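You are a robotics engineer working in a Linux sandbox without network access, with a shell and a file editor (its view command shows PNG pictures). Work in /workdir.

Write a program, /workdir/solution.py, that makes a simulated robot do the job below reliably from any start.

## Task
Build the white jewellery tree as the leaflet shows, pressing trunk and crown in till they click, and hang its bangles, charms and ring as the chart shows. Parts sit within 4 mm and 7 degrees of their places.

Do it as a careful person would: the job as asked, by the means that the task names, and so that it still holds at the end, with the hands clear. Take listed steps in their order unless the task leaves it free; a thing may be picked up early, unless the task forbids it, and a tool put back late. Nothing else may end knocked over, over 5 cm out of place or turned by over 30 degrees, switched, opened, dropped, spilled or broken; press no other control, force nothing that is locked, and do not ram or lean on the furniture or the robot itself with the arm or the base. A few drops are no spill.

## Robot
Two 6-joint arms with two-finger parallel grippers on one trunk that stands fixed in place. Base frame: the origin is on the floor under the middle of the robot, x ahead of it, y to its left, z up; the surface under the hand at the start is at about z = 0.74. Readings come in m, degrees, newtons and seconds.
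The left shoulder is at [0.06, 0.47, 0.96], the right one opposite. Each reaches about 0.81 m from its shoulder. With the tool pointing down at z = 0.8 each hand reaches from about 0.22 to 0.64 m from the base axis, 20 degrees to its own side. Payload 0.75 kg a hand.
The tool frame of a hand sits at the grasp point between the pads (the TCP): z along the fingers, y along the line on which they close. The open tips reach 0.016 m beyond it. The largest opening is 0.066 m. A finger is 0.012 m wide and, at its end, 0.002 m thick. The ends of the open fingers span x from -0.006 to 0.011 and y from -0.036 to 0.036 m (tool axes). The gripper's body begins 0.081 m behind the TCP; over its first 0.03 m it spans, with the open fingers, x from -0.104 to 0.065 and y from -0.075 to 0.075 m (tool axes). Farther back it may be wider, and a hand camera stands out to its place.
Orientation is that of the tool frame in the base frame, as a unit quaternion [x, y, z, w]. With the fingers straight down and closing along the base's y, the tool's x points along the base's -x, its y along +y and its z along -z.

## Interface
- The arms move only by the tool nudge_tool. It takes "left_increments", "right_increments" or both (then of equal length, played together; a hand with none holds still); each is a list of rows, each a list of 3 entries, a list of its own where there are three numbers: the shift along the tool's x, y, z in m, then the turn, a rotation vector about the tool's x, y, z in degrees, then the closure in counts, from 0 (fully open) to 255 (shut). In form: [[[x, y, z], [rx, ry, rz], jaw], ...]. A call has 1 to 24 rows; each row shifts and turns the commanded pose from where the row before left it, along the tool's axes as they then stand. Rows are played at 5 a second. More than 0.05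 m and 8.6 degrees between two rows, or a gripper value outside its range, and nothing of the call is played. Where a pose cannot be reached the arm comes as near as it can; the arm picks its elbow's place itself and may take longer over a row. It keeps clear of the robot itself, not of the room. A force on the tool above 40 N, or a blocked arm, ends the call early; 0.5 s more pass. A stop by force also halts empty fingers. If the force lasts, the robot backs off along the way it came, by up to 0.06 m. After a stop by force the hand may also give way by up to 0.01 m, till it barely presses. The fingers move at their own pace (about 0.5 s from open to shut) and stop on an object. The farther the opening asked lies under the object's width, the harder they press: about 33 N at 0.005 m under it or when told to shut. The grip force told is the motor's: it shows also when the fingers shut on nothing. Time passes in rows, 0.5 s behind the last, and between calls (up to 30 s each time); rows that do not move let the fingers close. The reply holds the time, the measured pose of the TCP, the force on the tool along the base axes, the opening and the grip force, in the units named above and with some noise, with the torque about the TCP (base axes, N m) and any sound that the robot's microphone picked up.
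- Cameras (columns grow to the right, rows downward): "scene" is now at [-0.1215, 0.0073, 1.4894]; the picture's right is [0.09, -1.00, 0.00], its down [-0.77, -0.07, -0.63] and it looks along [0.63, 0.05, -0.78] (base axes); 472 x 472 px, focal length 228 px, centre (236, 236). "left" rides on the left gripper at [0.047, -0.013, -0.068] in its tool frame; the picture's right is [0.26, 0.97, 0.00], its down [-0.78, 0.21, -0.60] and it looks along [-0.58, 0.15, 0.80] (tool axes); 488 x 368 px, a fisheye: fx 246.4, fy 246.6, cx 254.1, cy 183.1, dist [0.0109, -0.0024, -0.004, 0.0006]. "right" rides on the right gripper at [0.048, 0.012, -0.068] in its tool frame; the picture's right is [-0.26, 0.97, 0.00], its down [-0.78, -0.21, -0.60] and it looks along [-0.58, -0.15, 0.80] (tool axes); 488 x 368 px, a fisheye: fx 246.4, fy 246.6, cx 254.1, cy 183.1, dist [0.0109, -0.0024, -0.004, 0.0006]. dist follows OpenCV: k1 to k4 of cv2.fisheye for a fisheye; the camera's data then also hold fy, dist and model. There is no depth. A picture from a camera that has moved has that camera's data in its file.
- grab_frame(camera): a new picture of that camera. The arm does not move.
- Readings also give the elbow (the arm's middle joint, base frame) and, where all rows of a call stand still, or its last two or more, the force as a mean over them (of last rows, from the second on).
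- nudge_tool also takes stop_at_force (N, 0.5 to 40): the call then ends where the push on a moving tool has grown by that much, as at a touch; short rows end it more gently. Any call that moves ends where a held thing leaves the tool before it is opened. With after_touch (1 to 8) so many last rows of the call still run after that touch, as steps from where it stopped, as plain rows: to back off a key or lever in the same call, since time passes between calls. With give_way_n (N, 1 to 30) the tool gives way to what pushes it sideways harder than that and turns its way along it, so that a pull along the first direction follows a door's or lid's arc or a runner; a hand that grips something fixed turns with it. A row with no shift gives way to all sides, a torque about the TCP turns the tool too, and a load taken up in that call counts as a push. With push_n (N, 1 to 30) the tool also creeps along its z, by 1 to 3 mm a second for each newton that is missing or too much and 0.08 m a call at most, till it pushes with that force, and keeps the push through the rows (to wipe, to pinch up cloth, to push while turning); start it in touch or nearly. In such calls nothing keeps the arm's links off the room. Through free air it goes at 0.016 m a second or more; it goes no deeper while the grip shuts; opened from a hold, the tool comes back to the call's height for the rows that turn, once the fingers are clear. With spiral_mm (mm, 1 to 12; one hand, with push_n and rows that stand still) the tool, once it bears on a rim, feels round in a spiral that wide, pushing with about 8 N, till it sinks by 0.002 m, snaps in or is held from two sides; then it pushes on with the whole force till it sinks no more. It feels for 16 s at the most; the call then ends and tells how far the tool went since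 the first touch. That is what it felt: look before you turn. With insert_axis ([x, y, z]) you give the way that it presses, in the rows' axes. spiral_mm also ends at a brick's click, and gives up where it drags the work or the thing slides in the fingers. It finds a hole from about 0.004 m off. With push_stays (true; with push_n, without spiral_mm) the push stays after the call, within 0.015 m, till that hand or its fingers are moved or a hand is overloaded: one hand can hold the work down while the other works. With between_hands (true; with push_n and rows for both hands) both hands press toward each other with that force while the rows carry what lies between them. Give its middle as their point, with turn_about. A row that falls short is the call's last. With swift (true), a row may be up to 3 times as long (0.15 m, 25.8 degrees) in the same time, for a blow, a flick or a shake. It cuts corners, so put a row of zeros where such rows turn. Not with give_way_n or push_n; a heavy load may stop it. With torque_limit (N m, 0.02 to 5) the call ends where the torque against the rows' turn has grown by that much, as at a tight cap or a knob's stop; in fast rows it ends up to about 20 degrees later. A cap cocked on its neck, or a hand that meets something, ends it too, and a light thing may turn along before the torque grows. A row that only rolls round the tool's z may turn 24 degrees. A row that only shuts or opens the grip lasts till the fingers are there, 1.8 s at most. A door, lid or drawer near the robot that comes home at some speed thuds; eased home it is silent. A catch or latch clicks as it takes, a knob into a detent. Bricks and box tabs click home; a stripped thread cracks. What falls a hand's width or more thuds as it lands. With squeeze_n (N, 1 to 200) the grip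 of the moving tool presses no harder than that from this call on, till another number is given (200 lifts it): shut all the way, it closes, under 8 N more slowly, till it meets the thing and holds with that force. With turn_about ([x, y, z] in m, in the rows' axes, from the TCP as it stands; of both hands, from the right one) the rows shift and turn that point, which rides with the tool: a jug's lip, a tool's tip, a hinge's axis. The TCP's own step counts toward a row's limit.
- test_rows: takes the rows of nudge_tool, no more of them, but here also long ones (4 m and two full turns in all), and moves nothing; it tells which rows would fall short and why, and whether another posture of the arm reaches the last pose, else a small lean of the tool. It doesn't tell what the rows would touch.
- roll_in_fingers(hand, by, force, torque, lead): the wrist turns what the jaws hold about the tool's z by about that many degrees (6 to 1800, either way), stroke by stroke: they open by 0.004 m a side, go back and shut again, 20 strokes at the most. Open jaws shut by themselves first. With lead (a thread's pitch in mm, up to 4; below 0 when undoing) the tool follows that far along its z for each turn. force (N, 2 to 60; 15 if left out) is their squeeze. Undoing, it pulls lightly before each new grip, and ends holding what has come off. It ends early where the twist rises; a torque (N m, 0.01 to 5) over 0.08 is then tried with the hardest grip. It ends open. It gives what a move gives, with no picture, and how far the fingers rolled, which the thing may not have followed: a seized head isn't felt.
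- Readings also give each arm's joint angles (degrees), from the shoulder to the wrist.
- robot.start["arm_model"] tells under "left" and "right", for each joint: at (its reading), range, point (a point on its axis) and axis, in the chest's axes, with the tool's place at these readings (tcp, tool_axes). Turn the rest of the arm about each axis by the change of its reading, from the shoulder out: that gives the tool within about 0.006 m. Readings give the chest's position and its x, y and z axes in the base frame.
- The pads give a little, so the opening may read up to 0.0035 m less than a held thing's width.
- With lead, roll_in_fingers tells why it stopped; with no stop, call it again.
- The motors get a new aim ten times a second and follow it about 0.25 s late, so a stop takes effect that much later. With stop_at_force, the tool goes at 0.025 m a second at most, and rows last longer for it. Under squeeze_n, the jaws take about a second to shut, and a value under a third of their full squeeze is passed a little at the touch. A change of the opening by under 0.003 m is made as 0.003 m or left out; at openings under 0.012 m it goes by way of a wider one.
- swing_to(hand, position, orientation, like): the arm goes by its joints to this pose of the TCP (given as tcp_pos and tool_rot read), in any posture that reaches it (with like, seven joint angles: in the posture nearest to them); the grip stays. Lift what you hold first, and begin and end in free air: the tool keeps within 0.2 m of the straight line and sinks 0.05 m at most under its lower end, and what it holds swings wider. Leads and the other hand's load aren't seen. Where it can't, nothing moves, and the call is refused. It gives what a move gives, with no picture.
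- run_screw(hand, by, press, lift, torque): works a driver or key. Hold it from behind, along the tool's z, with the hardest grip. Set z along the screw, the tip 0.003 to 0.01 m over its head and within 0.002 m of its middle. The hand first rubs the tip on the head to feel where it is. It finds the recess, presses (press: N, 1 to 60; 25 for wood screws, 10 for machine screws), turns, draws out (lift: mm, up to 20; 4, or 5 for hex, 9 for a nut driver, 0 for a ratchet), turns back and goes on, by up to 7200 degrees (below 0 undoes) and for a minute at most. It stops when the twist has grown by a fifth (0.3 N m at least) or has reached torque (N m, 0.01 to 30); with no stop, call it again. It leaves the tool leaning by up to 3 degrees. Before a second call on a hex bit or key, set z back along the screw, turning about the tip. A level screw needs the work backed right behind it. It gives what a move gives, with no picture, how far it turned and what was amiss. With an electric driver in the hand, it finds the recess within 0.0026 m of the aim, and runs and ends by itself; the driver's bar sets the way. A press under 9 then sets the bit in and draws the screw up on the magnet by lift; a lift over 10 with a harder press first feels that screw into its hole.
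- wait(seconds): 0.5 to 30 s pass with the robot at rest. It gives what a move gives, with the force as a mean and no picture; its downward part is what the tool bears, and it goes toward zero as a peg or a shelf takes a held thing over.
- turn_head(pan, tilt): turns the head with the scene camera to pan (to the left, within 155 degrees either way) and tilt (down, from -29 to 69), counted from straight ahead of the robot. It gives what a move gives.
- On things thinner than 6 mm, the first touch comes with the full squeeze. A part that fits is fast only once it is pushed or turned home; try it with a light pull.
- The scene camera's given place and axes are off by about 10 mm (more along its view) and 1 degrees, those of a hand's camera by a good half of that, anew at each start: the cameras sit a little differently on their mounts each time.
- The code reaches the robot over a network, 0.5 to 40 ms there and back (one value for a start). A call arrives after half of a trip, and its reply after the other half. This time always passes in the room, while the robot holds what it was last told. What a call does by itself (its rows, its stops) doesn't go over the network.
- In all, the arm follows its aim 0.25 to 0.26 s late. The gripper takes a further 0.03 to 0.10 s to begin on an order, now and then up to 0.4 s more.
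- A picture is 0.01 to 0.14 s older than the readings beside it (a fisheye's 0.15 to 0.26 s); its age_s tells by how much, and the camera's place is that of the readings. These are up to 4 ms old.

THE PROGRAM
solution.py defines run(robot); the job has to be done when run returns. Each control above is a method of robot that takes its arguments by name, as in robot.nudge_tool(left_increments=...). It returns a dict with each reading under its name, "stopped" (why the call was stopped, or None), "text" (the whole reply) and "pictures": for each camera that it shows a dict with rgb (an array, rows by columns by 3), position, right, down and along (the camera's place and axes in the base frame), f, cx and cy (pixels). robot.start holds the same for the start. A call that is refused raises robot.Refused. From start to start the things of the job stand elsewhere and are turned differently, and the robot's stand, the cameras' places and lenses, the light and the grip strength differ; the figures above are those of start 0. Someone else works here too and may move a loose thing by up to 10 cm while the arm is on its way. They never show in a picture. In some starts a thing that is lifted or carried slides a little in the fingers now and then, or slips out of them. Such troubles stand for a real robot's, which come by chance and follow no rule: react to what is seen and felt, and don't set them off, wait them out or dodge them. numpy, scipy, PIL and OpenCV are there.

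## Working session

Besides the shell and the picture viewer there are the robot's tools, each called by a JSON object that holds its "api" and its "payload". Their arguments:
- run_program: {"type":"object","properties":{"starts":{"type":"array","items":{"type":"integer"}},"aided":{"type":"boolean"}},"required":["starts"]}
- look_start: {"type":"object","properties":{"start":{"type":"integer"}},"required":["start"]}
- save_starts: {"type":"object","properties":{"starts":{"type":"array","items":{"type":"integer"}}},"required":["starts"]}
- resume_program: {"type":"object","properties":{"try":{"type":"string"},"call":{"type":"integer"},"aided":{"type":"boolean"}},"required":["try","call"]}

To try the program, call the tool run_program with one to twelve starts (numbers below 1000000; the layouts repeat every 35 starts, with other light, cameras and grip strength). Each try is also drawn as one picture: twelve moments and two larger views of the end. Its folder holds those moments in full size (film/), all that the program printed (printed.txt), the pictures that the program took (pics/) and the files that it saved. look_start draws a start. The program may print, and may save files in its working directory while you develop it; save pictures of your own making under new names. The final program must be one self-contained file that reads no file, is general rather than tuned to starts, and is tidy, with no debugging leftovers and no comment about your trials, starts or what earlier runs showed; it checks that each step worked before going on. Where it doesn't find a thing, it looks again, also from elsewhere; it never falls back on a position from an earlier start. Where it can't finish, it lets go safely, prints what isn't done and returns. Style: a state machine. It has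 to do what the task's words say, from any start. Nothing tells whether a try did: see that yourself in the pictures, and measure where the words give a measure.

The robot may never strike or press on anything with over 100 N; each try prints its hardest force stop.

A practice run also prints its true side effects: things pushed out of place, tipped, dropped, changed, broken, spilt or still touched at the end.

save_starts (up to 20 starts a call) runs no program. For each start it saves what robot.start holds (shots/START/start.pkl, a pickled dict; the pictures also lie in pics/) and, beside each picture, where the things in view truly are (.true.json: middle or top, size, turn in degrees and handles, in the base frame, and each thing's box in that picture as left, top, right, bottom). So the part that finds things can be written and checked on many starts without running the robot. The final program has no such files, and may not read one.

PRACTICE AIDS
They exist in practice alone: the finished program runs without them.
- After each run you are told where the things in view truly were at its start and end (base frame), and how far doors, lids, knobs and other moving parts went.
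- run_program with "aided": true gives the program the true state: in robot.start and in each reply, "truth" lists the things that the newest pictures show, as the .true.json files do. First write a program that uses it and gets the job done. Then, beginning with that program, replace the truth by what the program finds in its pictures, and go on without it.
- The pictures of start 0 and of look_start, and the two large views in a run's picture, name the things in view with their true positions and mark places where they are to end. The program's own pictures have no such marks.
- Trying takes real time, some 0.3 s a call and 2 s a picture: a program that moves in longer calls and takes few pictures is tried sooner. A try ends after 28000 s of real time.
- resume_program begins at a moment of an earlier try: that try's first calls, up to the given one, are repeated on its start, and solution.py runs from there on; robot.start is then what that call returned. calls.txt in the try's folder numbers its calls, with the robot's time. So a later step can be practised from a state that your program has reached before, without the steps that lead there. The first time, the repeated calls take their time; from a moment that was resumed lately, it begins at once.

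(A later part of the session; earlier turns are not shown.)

```bash
cd /workdir && wc src/*.py && cat src/job.py
```

```text
   386   2226  19356 src/arm.py
   234   1576  13788 src/find.py
   359   1845  17677 src/job.py
   204    962   6716 src/kin.py
   361   2115  15964 src/parts.py
   187   1224  10579 src/plan.py
   184   1184   9830 src/scene.py
   271   1932  13823 src/shapes.py
   270   1759  13988 src/vision.py
  2456  14823 121721 total


# ---------------------------------------------------------------- the job

State = enum.Enum("State", "BEGIN SURVEY CHOOSE FIND PICK INSPECT HAND_OVER BRING INSERT PRESS HANG RELEASE "
                           "VERIFY RECOVER SET_DOWN REVIEW FINISH END")
MOST_SETBACKS, MOST_HANDOVERS, MOST_REVIEWS = 8, 6, 3


class Job:
    """The state machine. Each state is a method that gives the next state or raises a Setback."""

    def __init__(self, robot):
        self.scene, self.state, self.failed = Scene(robot), State.BEGIN, None
        self.part = self.grasp = self.turn = self.closing = self.last_place = None
        self.setbacks = self.handovers = self.reviews = 0
        self.shunned, self.abandoned = [], []

    def run(self):
        while self.state is not State.END:
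            dev.checkpoint(self)
            try:
                self.state = getattr(self, self.state.name.lower())()
            except Setback as setback:
                print(f"{self.state.name.lower()}: {setback}")
                dev.note("SETBACK", self.state.name, setback)
                self.setbacks += 1
                self.failed = self.failed if self.state is State.RECOVER else self.state
                self.state = State.RECOVER if self.setbacks < 2 * MOST_SETBACKS else State.END
        undone = [part.name for part in self.scene.parts if not part.placed]
        print("Not in place: " + ", ".join(undone) if undone else "The tree is built and hung.")

    # Getting to know the table

    def begin(self):
        scene = self.scene
        for arm in scene.arms:
            arm.ease()
            arm.travel([PARKED], stay=True)
        view = scene.picture("scene")
        if not find_tray(scene, view):
            scene.arms[0].call(scene.robot.turn_head, pan=(0, 15, -15)[self.setbacks % 3], tilt=50)
            raise Setback("the tray is not in sight")
        dev.note("tray", scene.tray.T[:3, 3] * 1e3)
        view.set_balance(np.median(white_samples(view, scene.foot) + [np.ones(3)], 0))
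        find_signs(scene, view)
        for arm in scene.arms:
            arm.travel([rad([0, 8 - 4 * self.setbacks, 90, 0, 92, 0])], stay=True)
            if not find_mount(scene, arm):
                raise Setback(f"the {arm.hand} camera does not show its fingers")
            dev.note("mount", twist(inv(MOUNT[arm.hand]) @ arm.mount) * U)
        for part in scene.parts:
            part.found = part.presume_in_slot(scene.tray)
        return State.SURVEY

    def survey(self):
        scene = self.scene
        box = scene.tray.T[:3, 3] + WORKTOP
        views = scan(scene, box, 0.26)
        dev.note("views", len(views), [arm.balance for arm in scene.arms])
        for sign in scene.signs:
            refit(scene, views, sign.doubt((20, 12, 0), (0, 0, 7)))
        for part in scene.parts:
            if not part.placed:
                part.found = part.presume_in_slot(scene.tray) and refit(scene, views, part) > 0
        hunt(scene, views, box)
        if self.part and not self.part.found:
            raise Setback(f"the {self.part.name} is nowhere to be seen")
        return State.FIND if self.part else State.CHOOSE

    # One part after the other

    def choose(self):
        scene = self.scene
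        self.setbacks, self.shunned, self.grasp, self.last_place = 0, [], None, None
        self.part = next((part for part in scene.parts if not part.placed and part not in self.abandoned
                          and (part.support is scene.foot or part.support.placed)), None)
        if self.part is None:
            return State.REVIEW if self.reviews < MOST_REVIEWS else State.FINISH
        return State.PICK if self.part.found and self.part.parent is scene.tray else State.FIND

    def find(self):
        scene, part, arm = self.scene, self.part, self.holder
        place, self.last_place = part.middle if part.found else self.last_place, None
        if not (part.found and examine(scene, part)) and place is not None:
            box = np.array([place - 0.09, place + 0.09] if arm else [np.r_[place[:2] - 0.13, TABLE], place + mm(130, 130, 30)])
            hunt(scene, scan(scene, box, 0.2), box)
            part.found = part.found and examine(scene, part)
        if not arm:
            return State.PICK if part.found else State.SURVEY
        if not part.found:
            part.parent, part.local, part.found = arm.tool, inv(self.grasp["T"]), True
            return State.SET_DOWN
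        self.note_hold(arm)
        return State.INSPECT

    def pick(self):
        planner, self.handovers = self.planner(0.0004 * min(self.setbacks, 4)), 0
        choice, lifts, socketed = planner.first_grasp(), planner.lifts(), self.part.stands
        if choice is None:
            raise Setback(f"no hand can take the {self.part.name}")
        dev.note("plan", choice[0].hand, dev.cost)
        self.take(*choice)
        arm, start = self.holder, self.holder.tool.T
        arm.way_out = [shifted(start, lift) for lift in lifts]
        arm.withdraw()
        dev.note("rose", (arm.tool.T - start)[:3, 3] * 1e3, arm.reply[arm.hand + "_contact_force"])
        return State.INSPECT

    def inspect(self):
        arm = self.holder
        self.check_hold(arm, slip=2)
        planner = self.planner(0.003)
        if self.part.hides_turn:
            self.show_peg(planner)
        cost = planner.placing(arm, self.held_grasp())[0][0]
        dev.note("place cost %.1f" % cost)
        return State.BRING if cost < 25 + 5 * max(self.handovers - 2, 0) else State.HAND_OVER

    def hand_over(self):
        scene, giver = self.scene, self.holder
        self.handovers += 1
        cost, grasp, joints = self.planner(0.001).passing(giver, self.held_grasp()[0])
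        if not joints or self.handovers > MOST_HANDOVERS:
            return State.SET_DOWN
        dev.note("pass", "%.1f" % cost, *deg(joints).round())
        scene.move(giver, joints[0])
        self.check_hold(giver)
        self.take(giver.other, grasp, joints[1])
        self.let_go(giver)
        return State.INSPECT

    def bring(self):
        scene, part, arm = self.scene, self.part, self.holder
        cost, form, q = self.planner(0.003).placing(arm, self.held_grasp())
        self.turn = inv(part.goal) @ form[0]
        first = self.tool_for(part.way[0])
        scene.move(arm, arm.follow([blend(self.tool_for(part.way[-1]), first, s) for s in (0.3, 0.6, 1)], q[0])[-1])
        own = unit((part.goal[:3, 3] - arm.camera()[:3, 3])[:2])
        stops = part.goal[:3, 3] + part.way @ part.support.T[:3, :3].T + 0.004 * EZ
        points = np.vstack([np.resize(stops, (12, 3)), part.beads[spread_out(part.beads[:, :3], 8), :3]])
        scene.take_post(arm.other, points, 0.11 if part.peg else 0.15,
                        lambda sights: 5 * np.abs(sights[:, :2] @ own) + 6 * np.abs(sights[:, 2] + 0.45))
        return State.INSERT if part.peg else State.HANG

    def insert(self):
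        part, arm = self.part, self.holder
        arm.sounds, arm.way_out, heights, tip = "", [arm.tool.T], [], -part.peg * EZ
        for _ in range(26):
            self.check_hold(arm, arm.other, beside=[part.support])
            *aside, height = self.offset()
            depth, tilt = part.peg - height, gap(part.T, part.goal @ self.turn)[1]
            dev.note("at", self.offset() * 1e3, "tilt %.1f" % tilt, arm.reply[arm.hand + "_contact_force"][2], arm.urge[1])
            heights = heights + [height] if depth > -0.001 else []
            balks = sum(earlier - height < 0.0008 for earlier in heights[:-1])
            if norm(aside) < 0.003 and height < (0.009 if part.clicks else 0.001 + 0.0005 * min(balks, 3)):
                return State.PRESS if part.clicks else State.RELEASE
            if balks > 6:
                break
            if depth < -0.006 or norm(aside) > 0.003 or depth < 0.001 and (norm(aside) > 0.002 or tilt > 3):
                arm.settle(self.tool_for((part.peg + 0.0035) * EZ), 0.0013, apply(part.T, tip))
            else:
                stir = (0.0013 + 0.0003 * min(balks, 3)) * (0.0002 < depth < 0.003 or balks > 0)
                aim = self.tool_for((height - (0.002 if depth < 0.003 else 0.003)) * EZ, (0, 0, 0, 3, -3, 6, -6)[balks])
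                arm.correct(aim, apply(part.local, tip), stir)
        raise Setback(f"the {part.name} does not go in")

    def press(self):
        part, arm = self.part, self.holder
        for force in range(2, 36, 4):
            if "snap" in arm.sounds or "click" in arm.sounds:
                return State.RELEASE
            arm.push(self.tool_for(max(self.offset()[2] - 0.004, 0) * EZ), -min(force, 30) * part.support.T[:3, 2])
            dev.note("pushed", force, self.offset() * 1e3, arm.reply[arm.hand + "_contact_force"], arm.opening)
        raise Setback(f"the {part.name} does not click")

    def hang(self):
        part, arm = self.part, self.holder
        for k, offset in enumerate(part.way):
            self.check_hold(arm, arm.other, beside=[part.support])
            dev.note("at", self.offset() * 1e3)
            if k or norm(self.offset() - offset) > part.slack:
                arm.way_out.insert(0, arm.tool.T)
                within = min(part.slack, 0.002) if k == len(part.way) - 1 else part.slack
                arm.glide(self.tool_for(offset), within, part.T[:3, 3], pace=0.007)
        return State.RELEASE

    def release(self):
        part, arm = self.part, self.holder
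        arm.rest()
        part.attach(part.support)
        self.let_go(arm)
        part.local = part.seat @ self.turn
        return State.VERIFY

    def verify(self):
        scene, part = self.scene, self.part
        part.doubt(*((1.5, 3) if part.peg else (4, 8)))
        if not scene.watch(part, *scene.arms) or not part.sits():
            examine(scene, part)
        dev.note("VERIFY", part.name, part.found, part.sits(), self.offset() * 1e3, twist(inv(part.nearest_turn(part.goal)) @ part.T) * U)
        part.placed = part.found and part.sits()
        if not part.placed:
            self.last_place = part.middle
            raise Setback(f"the {part.name} does not sit in its place")
        return State.CHOOSE

    # When something has gone wrong, and at the end

    def recover(self):
        part, holder = self.part, self.holder
        if holder:
            holder.rest(3)
            if holder.opening < 0.3 * self.grasp["width"] - 0.0005:
                holder.held, part.found, self.last_place = None, False, part.middle
        for arm in self.scene.arms:
            if arm.jaw == 255 and not arm.held:
                arm.set_jaws(arm.opening + JAW_SLACK)
            arm.withdraw()
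        if self.failed in (State.INSERT, State.PRESS, State.HANG):
            self.shunned.append(self.grasp["T"])
        spent = self.setbacks >= MOST_SETBACKS
        if part is None:
            return State.FINISH if spent else self.failed
        if self.holder:
            if spent or self.setbacks % 4 == 0:
                return State.SET_DOWN if spent else State.HAND_OVER
            return State.FIND if self.failed is State.INSPECT else State.INSPECT
        if spent:
            self.abandoned.append(part)
        return State.CHOOSE if spent else State.FIND

    def set_down(self):
        part, arm = self.part, self.holder
        joints = self.planner(0).resting_place(arm)
        if joints is None:
            raise Setback(f"there is no room to put the {part.name} down")
        self.scene.move(arm, joints)
        arm.way_out = [arm.tool.T]
        arm.glide(shifted(arm.tool.T, -LIFT), pace=0.007)
        part.attach(None)
        self.let_go(arm, shifted(arm.tool.T, LIFT))
        raise Setback(f"the {part.name} had to be put down")

    def review(self):
        scene, views = self.scene, []
        self.reviews += 1
        for arm, height in itertools.product(scene.arms, (0.05, 0.15, 0.25)):
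            points = scene.foot.T[:3, 3] + grid((-0.05, 0.05), SIDE[arm.hand] * mm(0, -70, -140), (height - 0.05, height + 0.05))
            if scene.take_post(arm, points, 0.22, lambda sights: 6 * np.abs(sights[:, 2] + 0.3) - 3 * sights[:, 0]):
                views.append(scene.look(arm))
        amiss = []
        for part in [part for part in scene.parts if part.placed and not part.clicks]:
            if not (refit(scene, views, part.doubt(1.5, 3)) and part.sits()) and not (examine(scene, part) and part.sits()):
                amiss.append(part)
            dev.note("REVIEW", part.name, part.found, part.sits(), twist(inv(part.nearest_turn(part.goal)) @ part.T) * U)
        for part in amiss:
            part.placed = False
            if any(other.placed and other.support is part and other not in amiss for other in scene.parts):
                self.abandoned.append(part)
        return State.CHOOSE if amiss else State.FINISH

    def finish(self):
        for arm in self.scene.arms:
            self.scene.move(arm, PARKED)
        return State.END

    # Steps that the states share

    @property
    def holder(self):
        return next((arm for arm in self.scene.arms if arm.held), None)

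    def planner(self, lenience):
        return Planner(self.scene, self.part, self.shunned, lenience)

    def held_grasp(self):
        return np.array([(inv(self.part.local), self.holder.opening + 0.002, 0)], GRASP)

    def tool_for(self, offset, twisted=0):
        """The tool pose that holds the part at an offset from its place."""
        part = self.part
        return shifted(part.goal @ self.turn @ yawed(0, twisted), part.support.T[:3, :3] @ offset) @ inv(part.local)

    def offset(self):
        """How far the part, or the tip of its peg, is from its place, in the support's axes."""
        part = self.part
        return (apply(part.T, -part.peg * EZ) - apply(part.goal, -part.peg * EZ)) @ part.support.T[:3, :3]

    def note_hold(self, arm):
        self.part.attach(arm.tool)
        arm.held, arm.other.held, arm.way_out, self.closing = self.part, None, [], self.part.local[1, :3]

    def check_hold(self, *arms, beside=(), slip=1):
        """Measure the part in the hand. It turns far more easily about the closing axis than across it."""
        part, pinch = self.part, self.holder.tool.T @ pose(PINCH)
        part.doubt(0, 0).loosen(slip, (1 + slip / 2, 3 * slip, 1 + slip / 2), pinch)
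        part.expected = pinch @ pose(R=rot(cross(part.local[:3, :3] @ self.closing, EY))) @ inv(pinch) @ part.T
        for support in beside:
            support.loosen(0.1, 0.3 * (support is not self.scene.foot), support.T)
        if not self.scene.watch(part, *arms, beside=beside):
            raise Setback(f"the {part.name} is not seen in the hand")
        if np.trace(part.cov[3:, 3:]) < rad(0.7) ** 2:
            self.closing = part.local[1, :3]

    def show_peg(self, planner):
        """Hold the part's peg up to the other hand's camera, to see how it is turned."""
        part, arm = self.part, self.holder
        turn = rot(rad(35) * EY)
        viewer = pose(-0.135 * turn @ SIGHT - turn @ arm.other.mount[:3, 3], turn)
        _, *joints = planner.meeting(arm, self.held_grasp()[0], {"T": viewer})
        if joints[0] is None:
            raise Setback(f"the peg of the {part.name} cannot be shown")
        for each, q in zip((arm, arm.other), joints):
            self.scene.move(each, q)
        arm.other.set_jaws(FULL_OPENING)
        part.doubt(1.5, (3, 3, 60))
        if not self.scene.watch(part, arm, arm.other, starts=np.outer(rad([-36, -18, 18, 36]), np.r_[0, 0, 0, EZ])):
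            raise Setback(f"the peg of the {part.name} is not seen")
        self.note_hold(arm)

    def widest(self, arm, tool, width):
        """The widest opening for which there is room at a grasp."""
        tools, part = np.array([backed(tool, back) for back in (0, 0.015, 0.03)]), self.part
        openings = np.minimum(width + JAW_SLACK + mm(0, 6, 14), FULL_OPENING)
        room = np.array([[space.hand_room(tools, opening).min() for opening in openings]
                         for space in (self.scene.space(arm, part), Space(arm, part.beads, []))])
        return openings[(room >= np.minimum(room[:, :1], 0.008) - 0.0005).all(0)].max()

    def take(self, arm, grasp, q):
        scene, part = self.scene, self.part
        try:
            arm.set_jaws(self.widest(arm, part.T @ grasp["T"], grasp["width"]), rest=0)
            scene.move(arm, arm.follow([backed(part.T @ grasp["T"], back) for back in (0.025, STANDOFF)], q)[-1])
            planned, arm.way_out = part.T @ grasp["T"], [arm.tool.T]
            for back, within in ((0.02, 0.003), (0, 0.0015)):
                part.loosen(1, 1)
                if not scene.watch(part, arm) or max(np.divide(gap(planned, part.T @ grasp["T"]), (0.007, 10))) > 1:
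                    raise Setback(f"the {part.name} is not where it was")
                arm.glide(backed(part.T @ grasp["T"], back), within, pace=0.008)
            arm.set_jaws(0, rest=0)
            arm.rest(4)
            dev.note("grip", arm.hand, arm.opening, grasp["width"], arm.reply[arm.hand + "_grip_force"], apply(grasp["T"], mm(3, 0, 9)) * 1e3)
            if not 0.5 * grasp["width"] - 0.0012 < arm.opening < grasp["width"] + 0.004:
                raise Setback(f"the fingers have missed the {part.name}")
        except Setback:
            self.shunned.append(grasp["T"])
            raise
        self.grasp = grasp
        self.note_hold(arm)

    def let_go(self, arm, clear=None):
        arm.held, arm.way_out = None, [backed(arm.tool.T, STANDOFF) if clear is None else clear]
        arm.set_jaws(self.widest(arm, arm.tool.T, arm.opening + 0.002), rest=2)
        arm.withdraw()


def run(robot):
    Job(robot).run()
```

```bash
cd /workdir && cat src/plan.py && cat src/scene.py
```

```text
# ---------------------------------------------------------- choosing grasps

JAW_SLACK, STANDOFF, LIFT, HANDOVER_COST = 0.012, 0.05, 0.04 * EZ, 8.0


def room_cost(room, least):
    return np.where(room > least, 2.5 * ramp(room, least + 0.005, least) + 0.7 * ramp(room, 0.02, 0), np.inf)


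def lever_cost(grasps):
    """Dislike of holding a part far from its peg, which would make the peg jam."""
    pinch = apply_each(grasps["T"], PINCH[None])[:, 0]
    lever = norm(pinch[:, :2], axis=1)
    return (lever / 0.016) ** 2 + 20 * ramp(lever, 0.038, 0.07) + pinch[:, 2] / 0.1


def by_width(measure, poses, widths):
    """Apply a measure of room to poses in groups of the same jaw opening."""
    room = np.zeros(len(poses))
    for width in np.unique(widths):
        room[widths == width] = measure(poses[widths == width], width)
    return room


class Planner:
    """Finds the cheapest chain of grasps that takes one part from where it is to its place."""

    ALOFT = pose([0, 0, 2.0])

    def __init__(self, scene, part, shunned=(), lenience=0.0):
        self.scene, self.part, self.lenience = scene, part, lenience
        grasps = part.grasps(part.T[2, :3])
        own = Space(scene.arms[0], part.shape.beads + [0, 0, 2.0, 0], [])
        grasps = grasps[by_width(own.hand_room, self.ALOFT @ grasps["T"], grasps["width"]) > -0.0015]
        room = np.min([by_width(own.hand_room, backed(self.ALOFT @ grasps["T"], back), grasps["width"] + JAW_SLACK)
                       for back in (0, 0.025)], 0)
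        grasps["cost"] += 2 * ramp(room, 0.0055, 0.0025)
        for T in shunned:
            grasps["cost"] += 4 * ramp(norm(grasps["T"][:, :3, 2] - T[:3, 2], axis=1), 0.5, 0.1)
        self.grasps = grasps[room > 0.0025]
        self.known = {}

    def rate(self, arm, grasps, forms, dislikes, shifts, least):
        """Costs of holding the part in the best of some equivalent poses and shifting it from there.

        Gives, for each grasp, the cost, the part's pose and the joints at the first shift,
        where the hand also has to come or go along its fingers.
        """
        tools, least = (forms[:, None] @ grasps["T"]).reshape(-1, 4, 4), least - self.lenience
        widths = np.tile(grasps["width"], len(forms)) + JAW_SLACK
        keys = np.c_[tools[:, :3].reshape(-1, 12), widths] @ np.sqrt(np.arange(2.5, 15))
        _, first, spread = np.unique(keys.round(7), return_index=True, return_inverse=True)
        tools, widths = tools[first], widths[first]
        stops = [shifted(tools, shift) for shift in shifts]
        stops += [backed(stops[0], back) for back in (STANDOFF / 2, STANDOFF)]
        q, room = arm.solve(np.array(stops))
        cost = (posture_cost(q, room).max(0) + 0.3 * norm((q[0] - arm.q) * LEVERS, axis=2)
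                + np.where(np.abs(q - q[0]).max((0, 3)) < rad(45), 0, np.inf))
        q, cost = q[:, np.arange(len(tools)), cost.argmin(1)], cost.min(1)
        space, room = self.scene.space(arm, self.part, alone=True), np.where(np.isfinite(cost), 1.0, -1.0)
        for joints in q:
            alive = np.flatnonzero(room > least)
            room[alive] = np.minimum(room[alive], by_width(space.room, joints[alive], widths[alive]))
        cost = (cost + room_cost(room, least))[spread].reshape(len(forms), -1) + np.c_[dislikes]
        form = cost.argmin(0)
        return cost.min(0), forms[form], q[0][spread].reshape(len(forms), -1, 6)[form, np.arange(len(grasps))]

    def lifts(self):
        """The shifts that take the part into the air: straight up, or off the branch on which it hangs."""
        part = self.part
        for other in self.scene.parts:
            if not (part.peg or other.peg) and other.support.placed:
                offset = (part.T - other.goal)[:3, 3] @ other.support.T[:3, :3]
                if norm(other.way[1:] - offset, axis=1).min() < 7 * other.slack:
                    ahead = other.way[norm(other.way, axis=1) > norm(offset)]
                    return list((ahead[::-1] - offset) @ other.support.T[:3, :3].T)
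        return [LIFT]

    def picking(self, arm):
        cost, _, q = self.rate(arm, self.grasps, self.part.T[None], [0], [0 * LIFT] + self.lifts(), 0.0008)
        return cost + self.part.stands * lever_cost(self.grasps), q

    def placing(self, arm, grasps):
        part = self.part
        turns, dislikes = part.endings()
        cost, form, q = self.rate(arm, grasps, part.goal @ turns, dislikes, part.way[::-1] @ part.support.T[:3, :3].T, 0.003)
        camera_above = (form @ grasps["T"])[:, 2, 0]
        return cost + bool(part.peg) * (lever_cost(grasps) + 0.5 + 0.5 * camera_above), form, q

    def onward(self, arm, depth):
        """For each grasp of an arm, the cost of getting the part to its place by so many handovers."""
        if (arm, depth) not in self.known:
            if depth:
                cost, later = np.full(len(self.grasps), np.inf), self.onward(arm.other, depth - 1)
                for k in varied(self.grasps, later, 5):
                    mixed = self.grasps["cost"] + random.uniform(0, 3, len(cost))
                    cost = np.minimum(cost, self.beside(arm.other, self.grasps[k], mixed) + later[k] + HANDOVER_COST)
            else:
                cost = self.placing(arm, self.grasps)[0] + self.grasps["cost"]
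            self.known[arm, depth] = cost
        return self.known[arm, depth]

    def beside(self, giver, grasp, cost, most=250):
        """Costs of the other hand's grasps, with the room that the giver's grasp leaves them."""
        beads = np.vstack([giver.gripper.beads(grasp["width"] + slack) for slack in (0, JAW_SLACK)])
        space = Space(giver.other, np.c_[apply(self.ALOFT @ grasp["T"], beads[:, :3]), beads[:, 3]], [])
        best, total = np.argsort(cost)[:min(most, np.isfinite(cost).sum())], np.full(len(cost), np.inf)
        room = by_width(space.hand_room, self.ALOFT @ self.grasps["T"][best], self.grasps["width"][best] + JAW_SLACK)
        total[best] = cost[best] + room_cost(room, max(0.008 - self.lenience, 0.005))
        return total

    def meeting(self, giver, given, taken):
        """The cost of a place in the air where both hands can hold the part, and their joints there."""
        count, arms = 4000, (giver, giver.other)
        poses = random_poses(count, [0.28, -0.2, 0.86], [0.46, 0.2, 1.08])
        cost, joints = 6 * (poses[:, 2, 3] - 0.86), []
        for arm, grasp in zip(arms, (given, taken)):
            q, room = arm.solve(np.array([backed(poses @ grasp["T"], back) for back in (0, STANDOFF)]))
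            each = (posture_cost(q, room).max(0) + 0.5 * norm((q[0] - arm.q) * LEVERS, axis=2)
                    + np.where(np.abs(q[1] - q[0]).max(2) < rad(40), 0, np.inf))
            joints.append(q[:, np.arange(count), each.argmin(1)])
            cost += each.min(1)
        best = np.argsort(cost)[:min(150, np.isfinite(cost).sum())]
        for arm, q in zip(arms, joints):
            space = self.scene.space(arm, self.part, alone=True)
            for stop in q:
                best = best[space.room(stop[best], 0.04) > 0.02] if len(best) else best
        beads = self.part.shape.beads
        best = best[space.around(apply_each(poses[best], beads[:, :3]), beads[:, 3]) > 0.02] if len(best) else best
        return (cost[best[0]], joints[0][0, best[0]], joints[1][0, best[0]]) if len(best) else (np.inf, None, None)

    def resting_place(self, arm):
        """Joints that hold the part, as flat as can be, a lift's height over a free place on the mat, or None."""
        tools = self.scene.tray.T @ random_poses(6000, mm(-130, -330, 0), mm(100, 330, 0))
        hand, load = arm.gripper.beads(arm.opening + JAW_SLACK), self.scene.space(arm).load
        beads = np.vstack([hand[::4], load[::2]])
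        tools[:, 2, 3] = TABLE + MAT_TOP / 1e3 + 0.004 + LIFT[2] - (tools[:, 2, :3] @ beads[:, :3].T - beads[:, 3]).min(1)
        q, room = arm.solve(np.array([tools, shifted(tools, -LIFT)]))
        cost = (posture_cost(q, room).max(0) + 200 * apply_each(tools, load[None, :, :3].mean(1))[..., 2]).ravel()
        q = q[0].reshape(-1, 6)[np.argsort(cost)[:min(300, np.isfinite(cost).sum())]]
        return next(iter(q[self.scene.space(arm).room(q) > 0.028]), None)

    def passing(self, giver, grasp, depths=(1, 2, 3)):
        """The cost of going on by handovers, the other hand's grasp and both arms' joints."""
        best = np.inf, None, None
        for depth in depths:
            if depth * HANDOVER_COST + 4 < best[0]:
                cost = self.beside(giver, grasp, self.onward(giver.other, depth - 1)) + HANDOVER_COST
                for k in varied(self.grasps, cost, 4):
                    if cost[k] + 2 < best[0]:
                        extra, *joints = self.meeting(giver, grasp, self.grasps[k])
                        best = min(best, (cost[k] + extra, self.grasps[k], joints), key=lambda plan: plan[0])
        return best

    def first_grasp(self):
        """The arm, grasp and joints with which to pick the part up, or None."""
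        picks = {arm: self.picking(arm) for arm in self.scene.arms}
        least, choice = np.inf, None
        for depth, arm in itertools.product(range(4), picks):
            cost, q = picks[arm]
            if cost.min() + depth * HANDOVER_COST + 4 * bool(depth) >= least:
                continue
            cost = cost + (self.grasps["cost"] if depth else self.onward(arm, 0))
            later = self.onward(arm.other, depth - 1) + HANDOVER_COST + 2 if depth else np.zeros(1)
            choices = varied(self.grasps, cost, 8 if depth else 1)
            if depth == 1:
                choices += [self.beside(arm.other, self.grasps[k], cost).argmin() for k in varied(self.grasps, later, 5)]
            for k in choices:
                if cost[k] + later.min() < least:
                    total = cost[k] + (self.passing(arm, self.grasps[k], [depth])[0] if depth else 0)
                    if total < least:
                        least, choice = total, (arm, self.grasps[k], q[k])
                        dev.cost = round(float(least), 1), depth
        return choice


def varied(grasps, cost, count):
    """Indices of the cheapest grasps that differ well from one another."""
    cost, chosen = cost.copy(), []
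    marks = np.c_[grasps["T"][:, :3, 2], (grasps["T"][:, :3, 3] + 0.008 * grasps["T"][:, :3, 2]) / 0.02]
    while len(chosen) < count and np.isfinite(cost).any():
        chosen.append(cost.argmin())
        cost += 4 * ramp(norm(marks - marks[chosen[-1]], axis=1), 1.2, 0.3)
        cost[chosen[-1]] = np.inf
    return chosen


# ---------------------------------------------------------------- the scene

SIGHT = unit([-0.26, 0, 0.96])


def posture_cost(q, room):
    """Dislike of joint limits and of a straight wrist; endless beyond the limits."""
    cost = 2 * ramp(room, rad(12), 0) + 2 * ramp(np.abs(q[..., 4]), rad(20), rad(5))
    return np.where((room > 0) & (np.abs(q[..., 4]) > 1.5 * STRAIGHT_WRIST), cost, np.inf)


class Scene:
    """Both arms, and all that they have seen of the table."""

    def __init__(self, robot):
        self.robot = robot
        self.arms = [Arm(robot, hand) for hand in HANDS]
        self.arms[0].other, self.arms[1].other = self.arms[::-1]
        self.tray = Node(pose([0.45, 0, TABLE]), tray_shape())
        self.foot = Node(pose(mm(*FOOT_PLACE)), foot_shape(), self.tray).doubt([1, 1, 0.05], [0.02, 0.02, 0.5])
        self.room = [Node(np.eye(4), stand_shape()), Node(np.eye(4), surroundings_shape(), self.tray)]
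        self.parts, self.signs = kit(self.foot), []

    def bodies(self):
        return [self.tray, self.foot] + self.signs + [part for part in self.parts if part.found]

    def space(self, arm, without=None, alone=False):
        """The room that an arm has; `alone` leaves out the other arm, which can be moved away."""
        other = arm.other
        left_out = (without, arm.held, other.held if alone else None)
        beads = [body.beads for body in self.bodies() if body not in left_out]
        boxes = [(inv(body.T @ pose(box[:3])), box[3:], apply(body.T, box[:3])[2] + box[5])
                 for body in self.bodies() + self.room if not len(body.shape.beads) for box in body.shape.boxes]
        load = None
        if arm.held and arm.held is not without:
            load = np.c_[apply(arm.held.local, arm.held.shape.beads[:, :3]), arm.held.shape.beads[:, 3]]
        return Space(arm, np.vstack(beads + ([] if alone else [other.beads()])), boxes, load)

    def solids(self):
        """The space that all known things take up, without the robot."""
        return self.space(self.arms[0], alone=True)

    def move(self, arm, goal):
        """Bring an arm to a posture through free air, sending the other away if it is in the way."""
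        space, other = self.space(arm), arm.other
        crowded = space.room(goal[None]) < min(0.02, self.space(arm, alone=True).room(goal[None])[0] - 0.001)
        path = None if crowded and not other.held else space.route(goal)
        if path is None and not other.held and norm(other.q - PARKED) > 0.2:
            other.travel(self.space(other).route(PARKED) or [other.q], stay=True)
            path = self.space(arm).route(goal)
        if path is None:
            raise Setback(f"the {arm.hand} arm has no free way")
        arm.way_out = []
        arm.travel(path, stay=True)

    # Looking

    def picture(self, camera, node=None, balance=(1, 1, 1)):
        view = View(self.robot.grab_frame(camera=camera)["pictures"][camera], node, balance)
        for arm in self.arms:
            for corners in arm.gripper.pieces(arm.opening)[:5 if arm.hand == camera else None]:
                view.cover(apply(arm.tool.T, corners))
            if arm.hand != camera:
                links, cube = arm.links(arm.q)[:, :3], 0.04 * grid(*[(-1, 1)] * 3)
                for a, b in ((SHOULDER[arm.hand], links[0]), (links[0], links[-2]), links[-2:]):
                    view.cover(np.vstack([a + cube, b + cube]))
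        return view

    def look(self, arm):
        """Take a picture with a hand, and learn from the fixed things in it where the hand is."""
        view = self.picture(arm.hand, arm.camera_node(), arm.balance)
        stem = [self.foot] + [part for part in self.parts if part.placed and part.clicks]
        for part in stem[1:]:
            part.loosen(0.05, 0.1, part.T)
        if locate([(view, mark) for mark in [self.tray] + stem], [view.node] + stem, self.bodies(), 0.38, 12):
            arm.learn(view.node)
        view.node, view.arm = arm.camera_node(), arm
        if len(arm.whites) < 150:
            arm.whites += white_samples(view, self.foot)
        return view

    def vantage(self, arm, points, distance, dislike, height=0.0):
        """A posture in free air from which the hand's camera sees some points, or None."""
        count, target, space = 3000, points.mean(0), self.space(arm)
        tools = random_poses(count)
        sights, stretch = tools[:, :3, :3] @ SIGHT, random.uniform(0, 1, count) ** 2
        eyes = target - sights * distance * (1 + stretch[:, None])
        tools[:, :3, 3] = eyes - tools[:, :3, :3] @ arm.mount[:3, 3]
        q, room = arm.solve(tools)
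        cost = posture_cost(q, room) + 2 * norm((q - arm.q) * LEVERS, axis=2) + (dislike(sights) + 3 * stretch)[:, None]
        q, cost = q[np.arange(count), cost.argmin(1)], cost.min(1)
        cost[apply_each(tools, np.vstack(arm.gripper.pieces(FULL_OPENING)))[..., 2].min(1) < TABLE + height] = np.inf
        best = np.argsort(cost)[:min(120, np.isfinite(cost).sum())]
        best = best[space.room(q[best], FULL_OPENING) > 0.022][:40] if len(best) else best
        for k in best:
            in_field = arm.field.shows(arm.field.pixels(apply(inv(tools[k] @ arm.mount), points)), 1.0)
            cost[k] += 10 * np.mean(space.blocks(eyes[k], points) | ~in_field)
        return q[best[cost[best].argmin()]] if len(best) else None

    def take_post(self, arm, *wishes):
        """Bring a hand to a vantage and open it; says whether there was one."""
        goal = self.vantage(arm, *wishes)
        if goal is not None:
            self.move(arm, goal)
            if arm.jaw:
                arm.set_jaws(FULL_OPENING)
        return goal is not None

    def look_anew(self, arm, points, distance, views, height=0.0):
        """A view down on some points from another side than earlier views had, or None."""
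        middle = points.mean(0)
        earlier = [unit(middle - view.eye) for view in views if view.sees(middle, 2 * distance)]

        def dislike(sights):
            return 8 * np.abs(sights[:, 2] + 0.9) + sum(4 * ramp(norm(sights - old, axis=1), 0.7, 0) for old in earlier)

        return self.look(arm) if self.take_post(arm, points, distance, dislike, height) else None

    def watch(self, part, *arms, beside=(), starts=()):
        """Fit a part, and others beside it, to new pictures; says how well they bear it out."""
        views, parent = [self.look(arm) for arm in arms], part.parent
        for view in views:
            if view.arm.held is part:
                part.attach(view.node)
        bodies = [part, *beside]
        share = locate(list(itertools.product(views, bodies)), bodies + [view.node for view in views],
                       self.bodies(), 0.3, 8, starts, stray=4)
        for view in views if share else ():
            view.arm.learn(view.node)
        part.attach(parent)
        part.expected = None
        return share


def locate(pairs, free, occluders, least_share, least_weight, starts=(), stray=1):
    """Fit nodes, searching within the doubt of the first; gives the share of it that edges bear out.

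    Where that fits poorly, the first node may stray by so many times its doubt, if it gains well by that.
    If it is not seen, the share is 0 and the nodes stay as they were.
    """
    node, saved, doubt = free[0], [each.local for each in free], free[0].cov
    outlines = [o for o in (Outline(view, body, occluders) for view, body in pairs) if len(o.uv)]
    if not outlines:
        return 0.0
    slopes = np.vstack([o.slopes(node) for o in outlines])
    blur, results = np.sqrt(np.mean(dot(slopes @ doubt, slopes))), []
    for scale in sorted({1, stray}):
        steps = [np.zeros(6), *starts]
        if scale > 1 and max(result[1] for result in results) > 0.6:
            break
        if blur * scale > 3:
            guesses = 1.3 * scale * random.multivariate_normal(np.zeros(6), doubt, 3000)
            steps += list(guesses[np.argsort(-search(outlines, node, guesses, 4))[:4]])
        for step in steps:
            node.cov = doubt * scale ** 2
            fitted, cov = fit(pairs, free, occluders, (12, 8, 4, 2.5) if blur * scale > 2 else (6, 3), step)
            share, weight = agreement(fitted, node if node.shape else None)
            share *= weight > least_weight
            results.append((share - 0.12 * (scale > 1), share, cov, [each.local for each in free]))
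            dev.tried = (dev.tried if len(results) > 1 else []) + [(results[-1][0], fitted, weight, scale)]
            for each, local in zip(free, saved):
                each.local, node.cov = local, doubt
            if share > 0.7 and not len(starts):
                break
    merit, share, cov, poses = max(results, key=lambda result: result[0])
    dev.best = max(dev.tried, key=lambda t: t[0])
    dev.note("locate", getattr(node, "name", "camera"), "blur %.1f share %.2f w %.0f fill %.2f" % (blur, share, dev.best[2], filling(dev.best[1], node if node.shape else None)), merit > least_share, "STRAY from %.2f" % results[0][1] if dev.best[3] > 1 else "", twist(inv(saved[0]) @ poses[0]) * U, np.sqrt(np.diag(cov))[:6] * U)
    dev.show(list(dict.fromkeys(v for v, _ in pairs))[-2:], dev.best[1], getattr(node, "name", "camera"))
    if merit <= least_share:
        return 0.0
    for k, each in enumerate(free):
        each.local, each.cov = poses[k], cov[6 * k:6 * k + 6, 6 * k:6 * k + 6]
    return share


def white_samples(view, foot):
    """Colours of the white foot's top, scaled to their mean."""
    points = apply(foot.T, grid(mm(-45, -25, 15, 30), np.linspace(-0.08, 0.08, 10), [0]))
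    uv = view.project(points)
    colours = np.float32(view.raw[view.cells(uv[view.shows(uv, 1.0)])])
    colours = colours[(colours.min(1) > 70) & (colours.max(1) < 252)]
    return list(colours.mean(1, keepdims=True) / colours)
```

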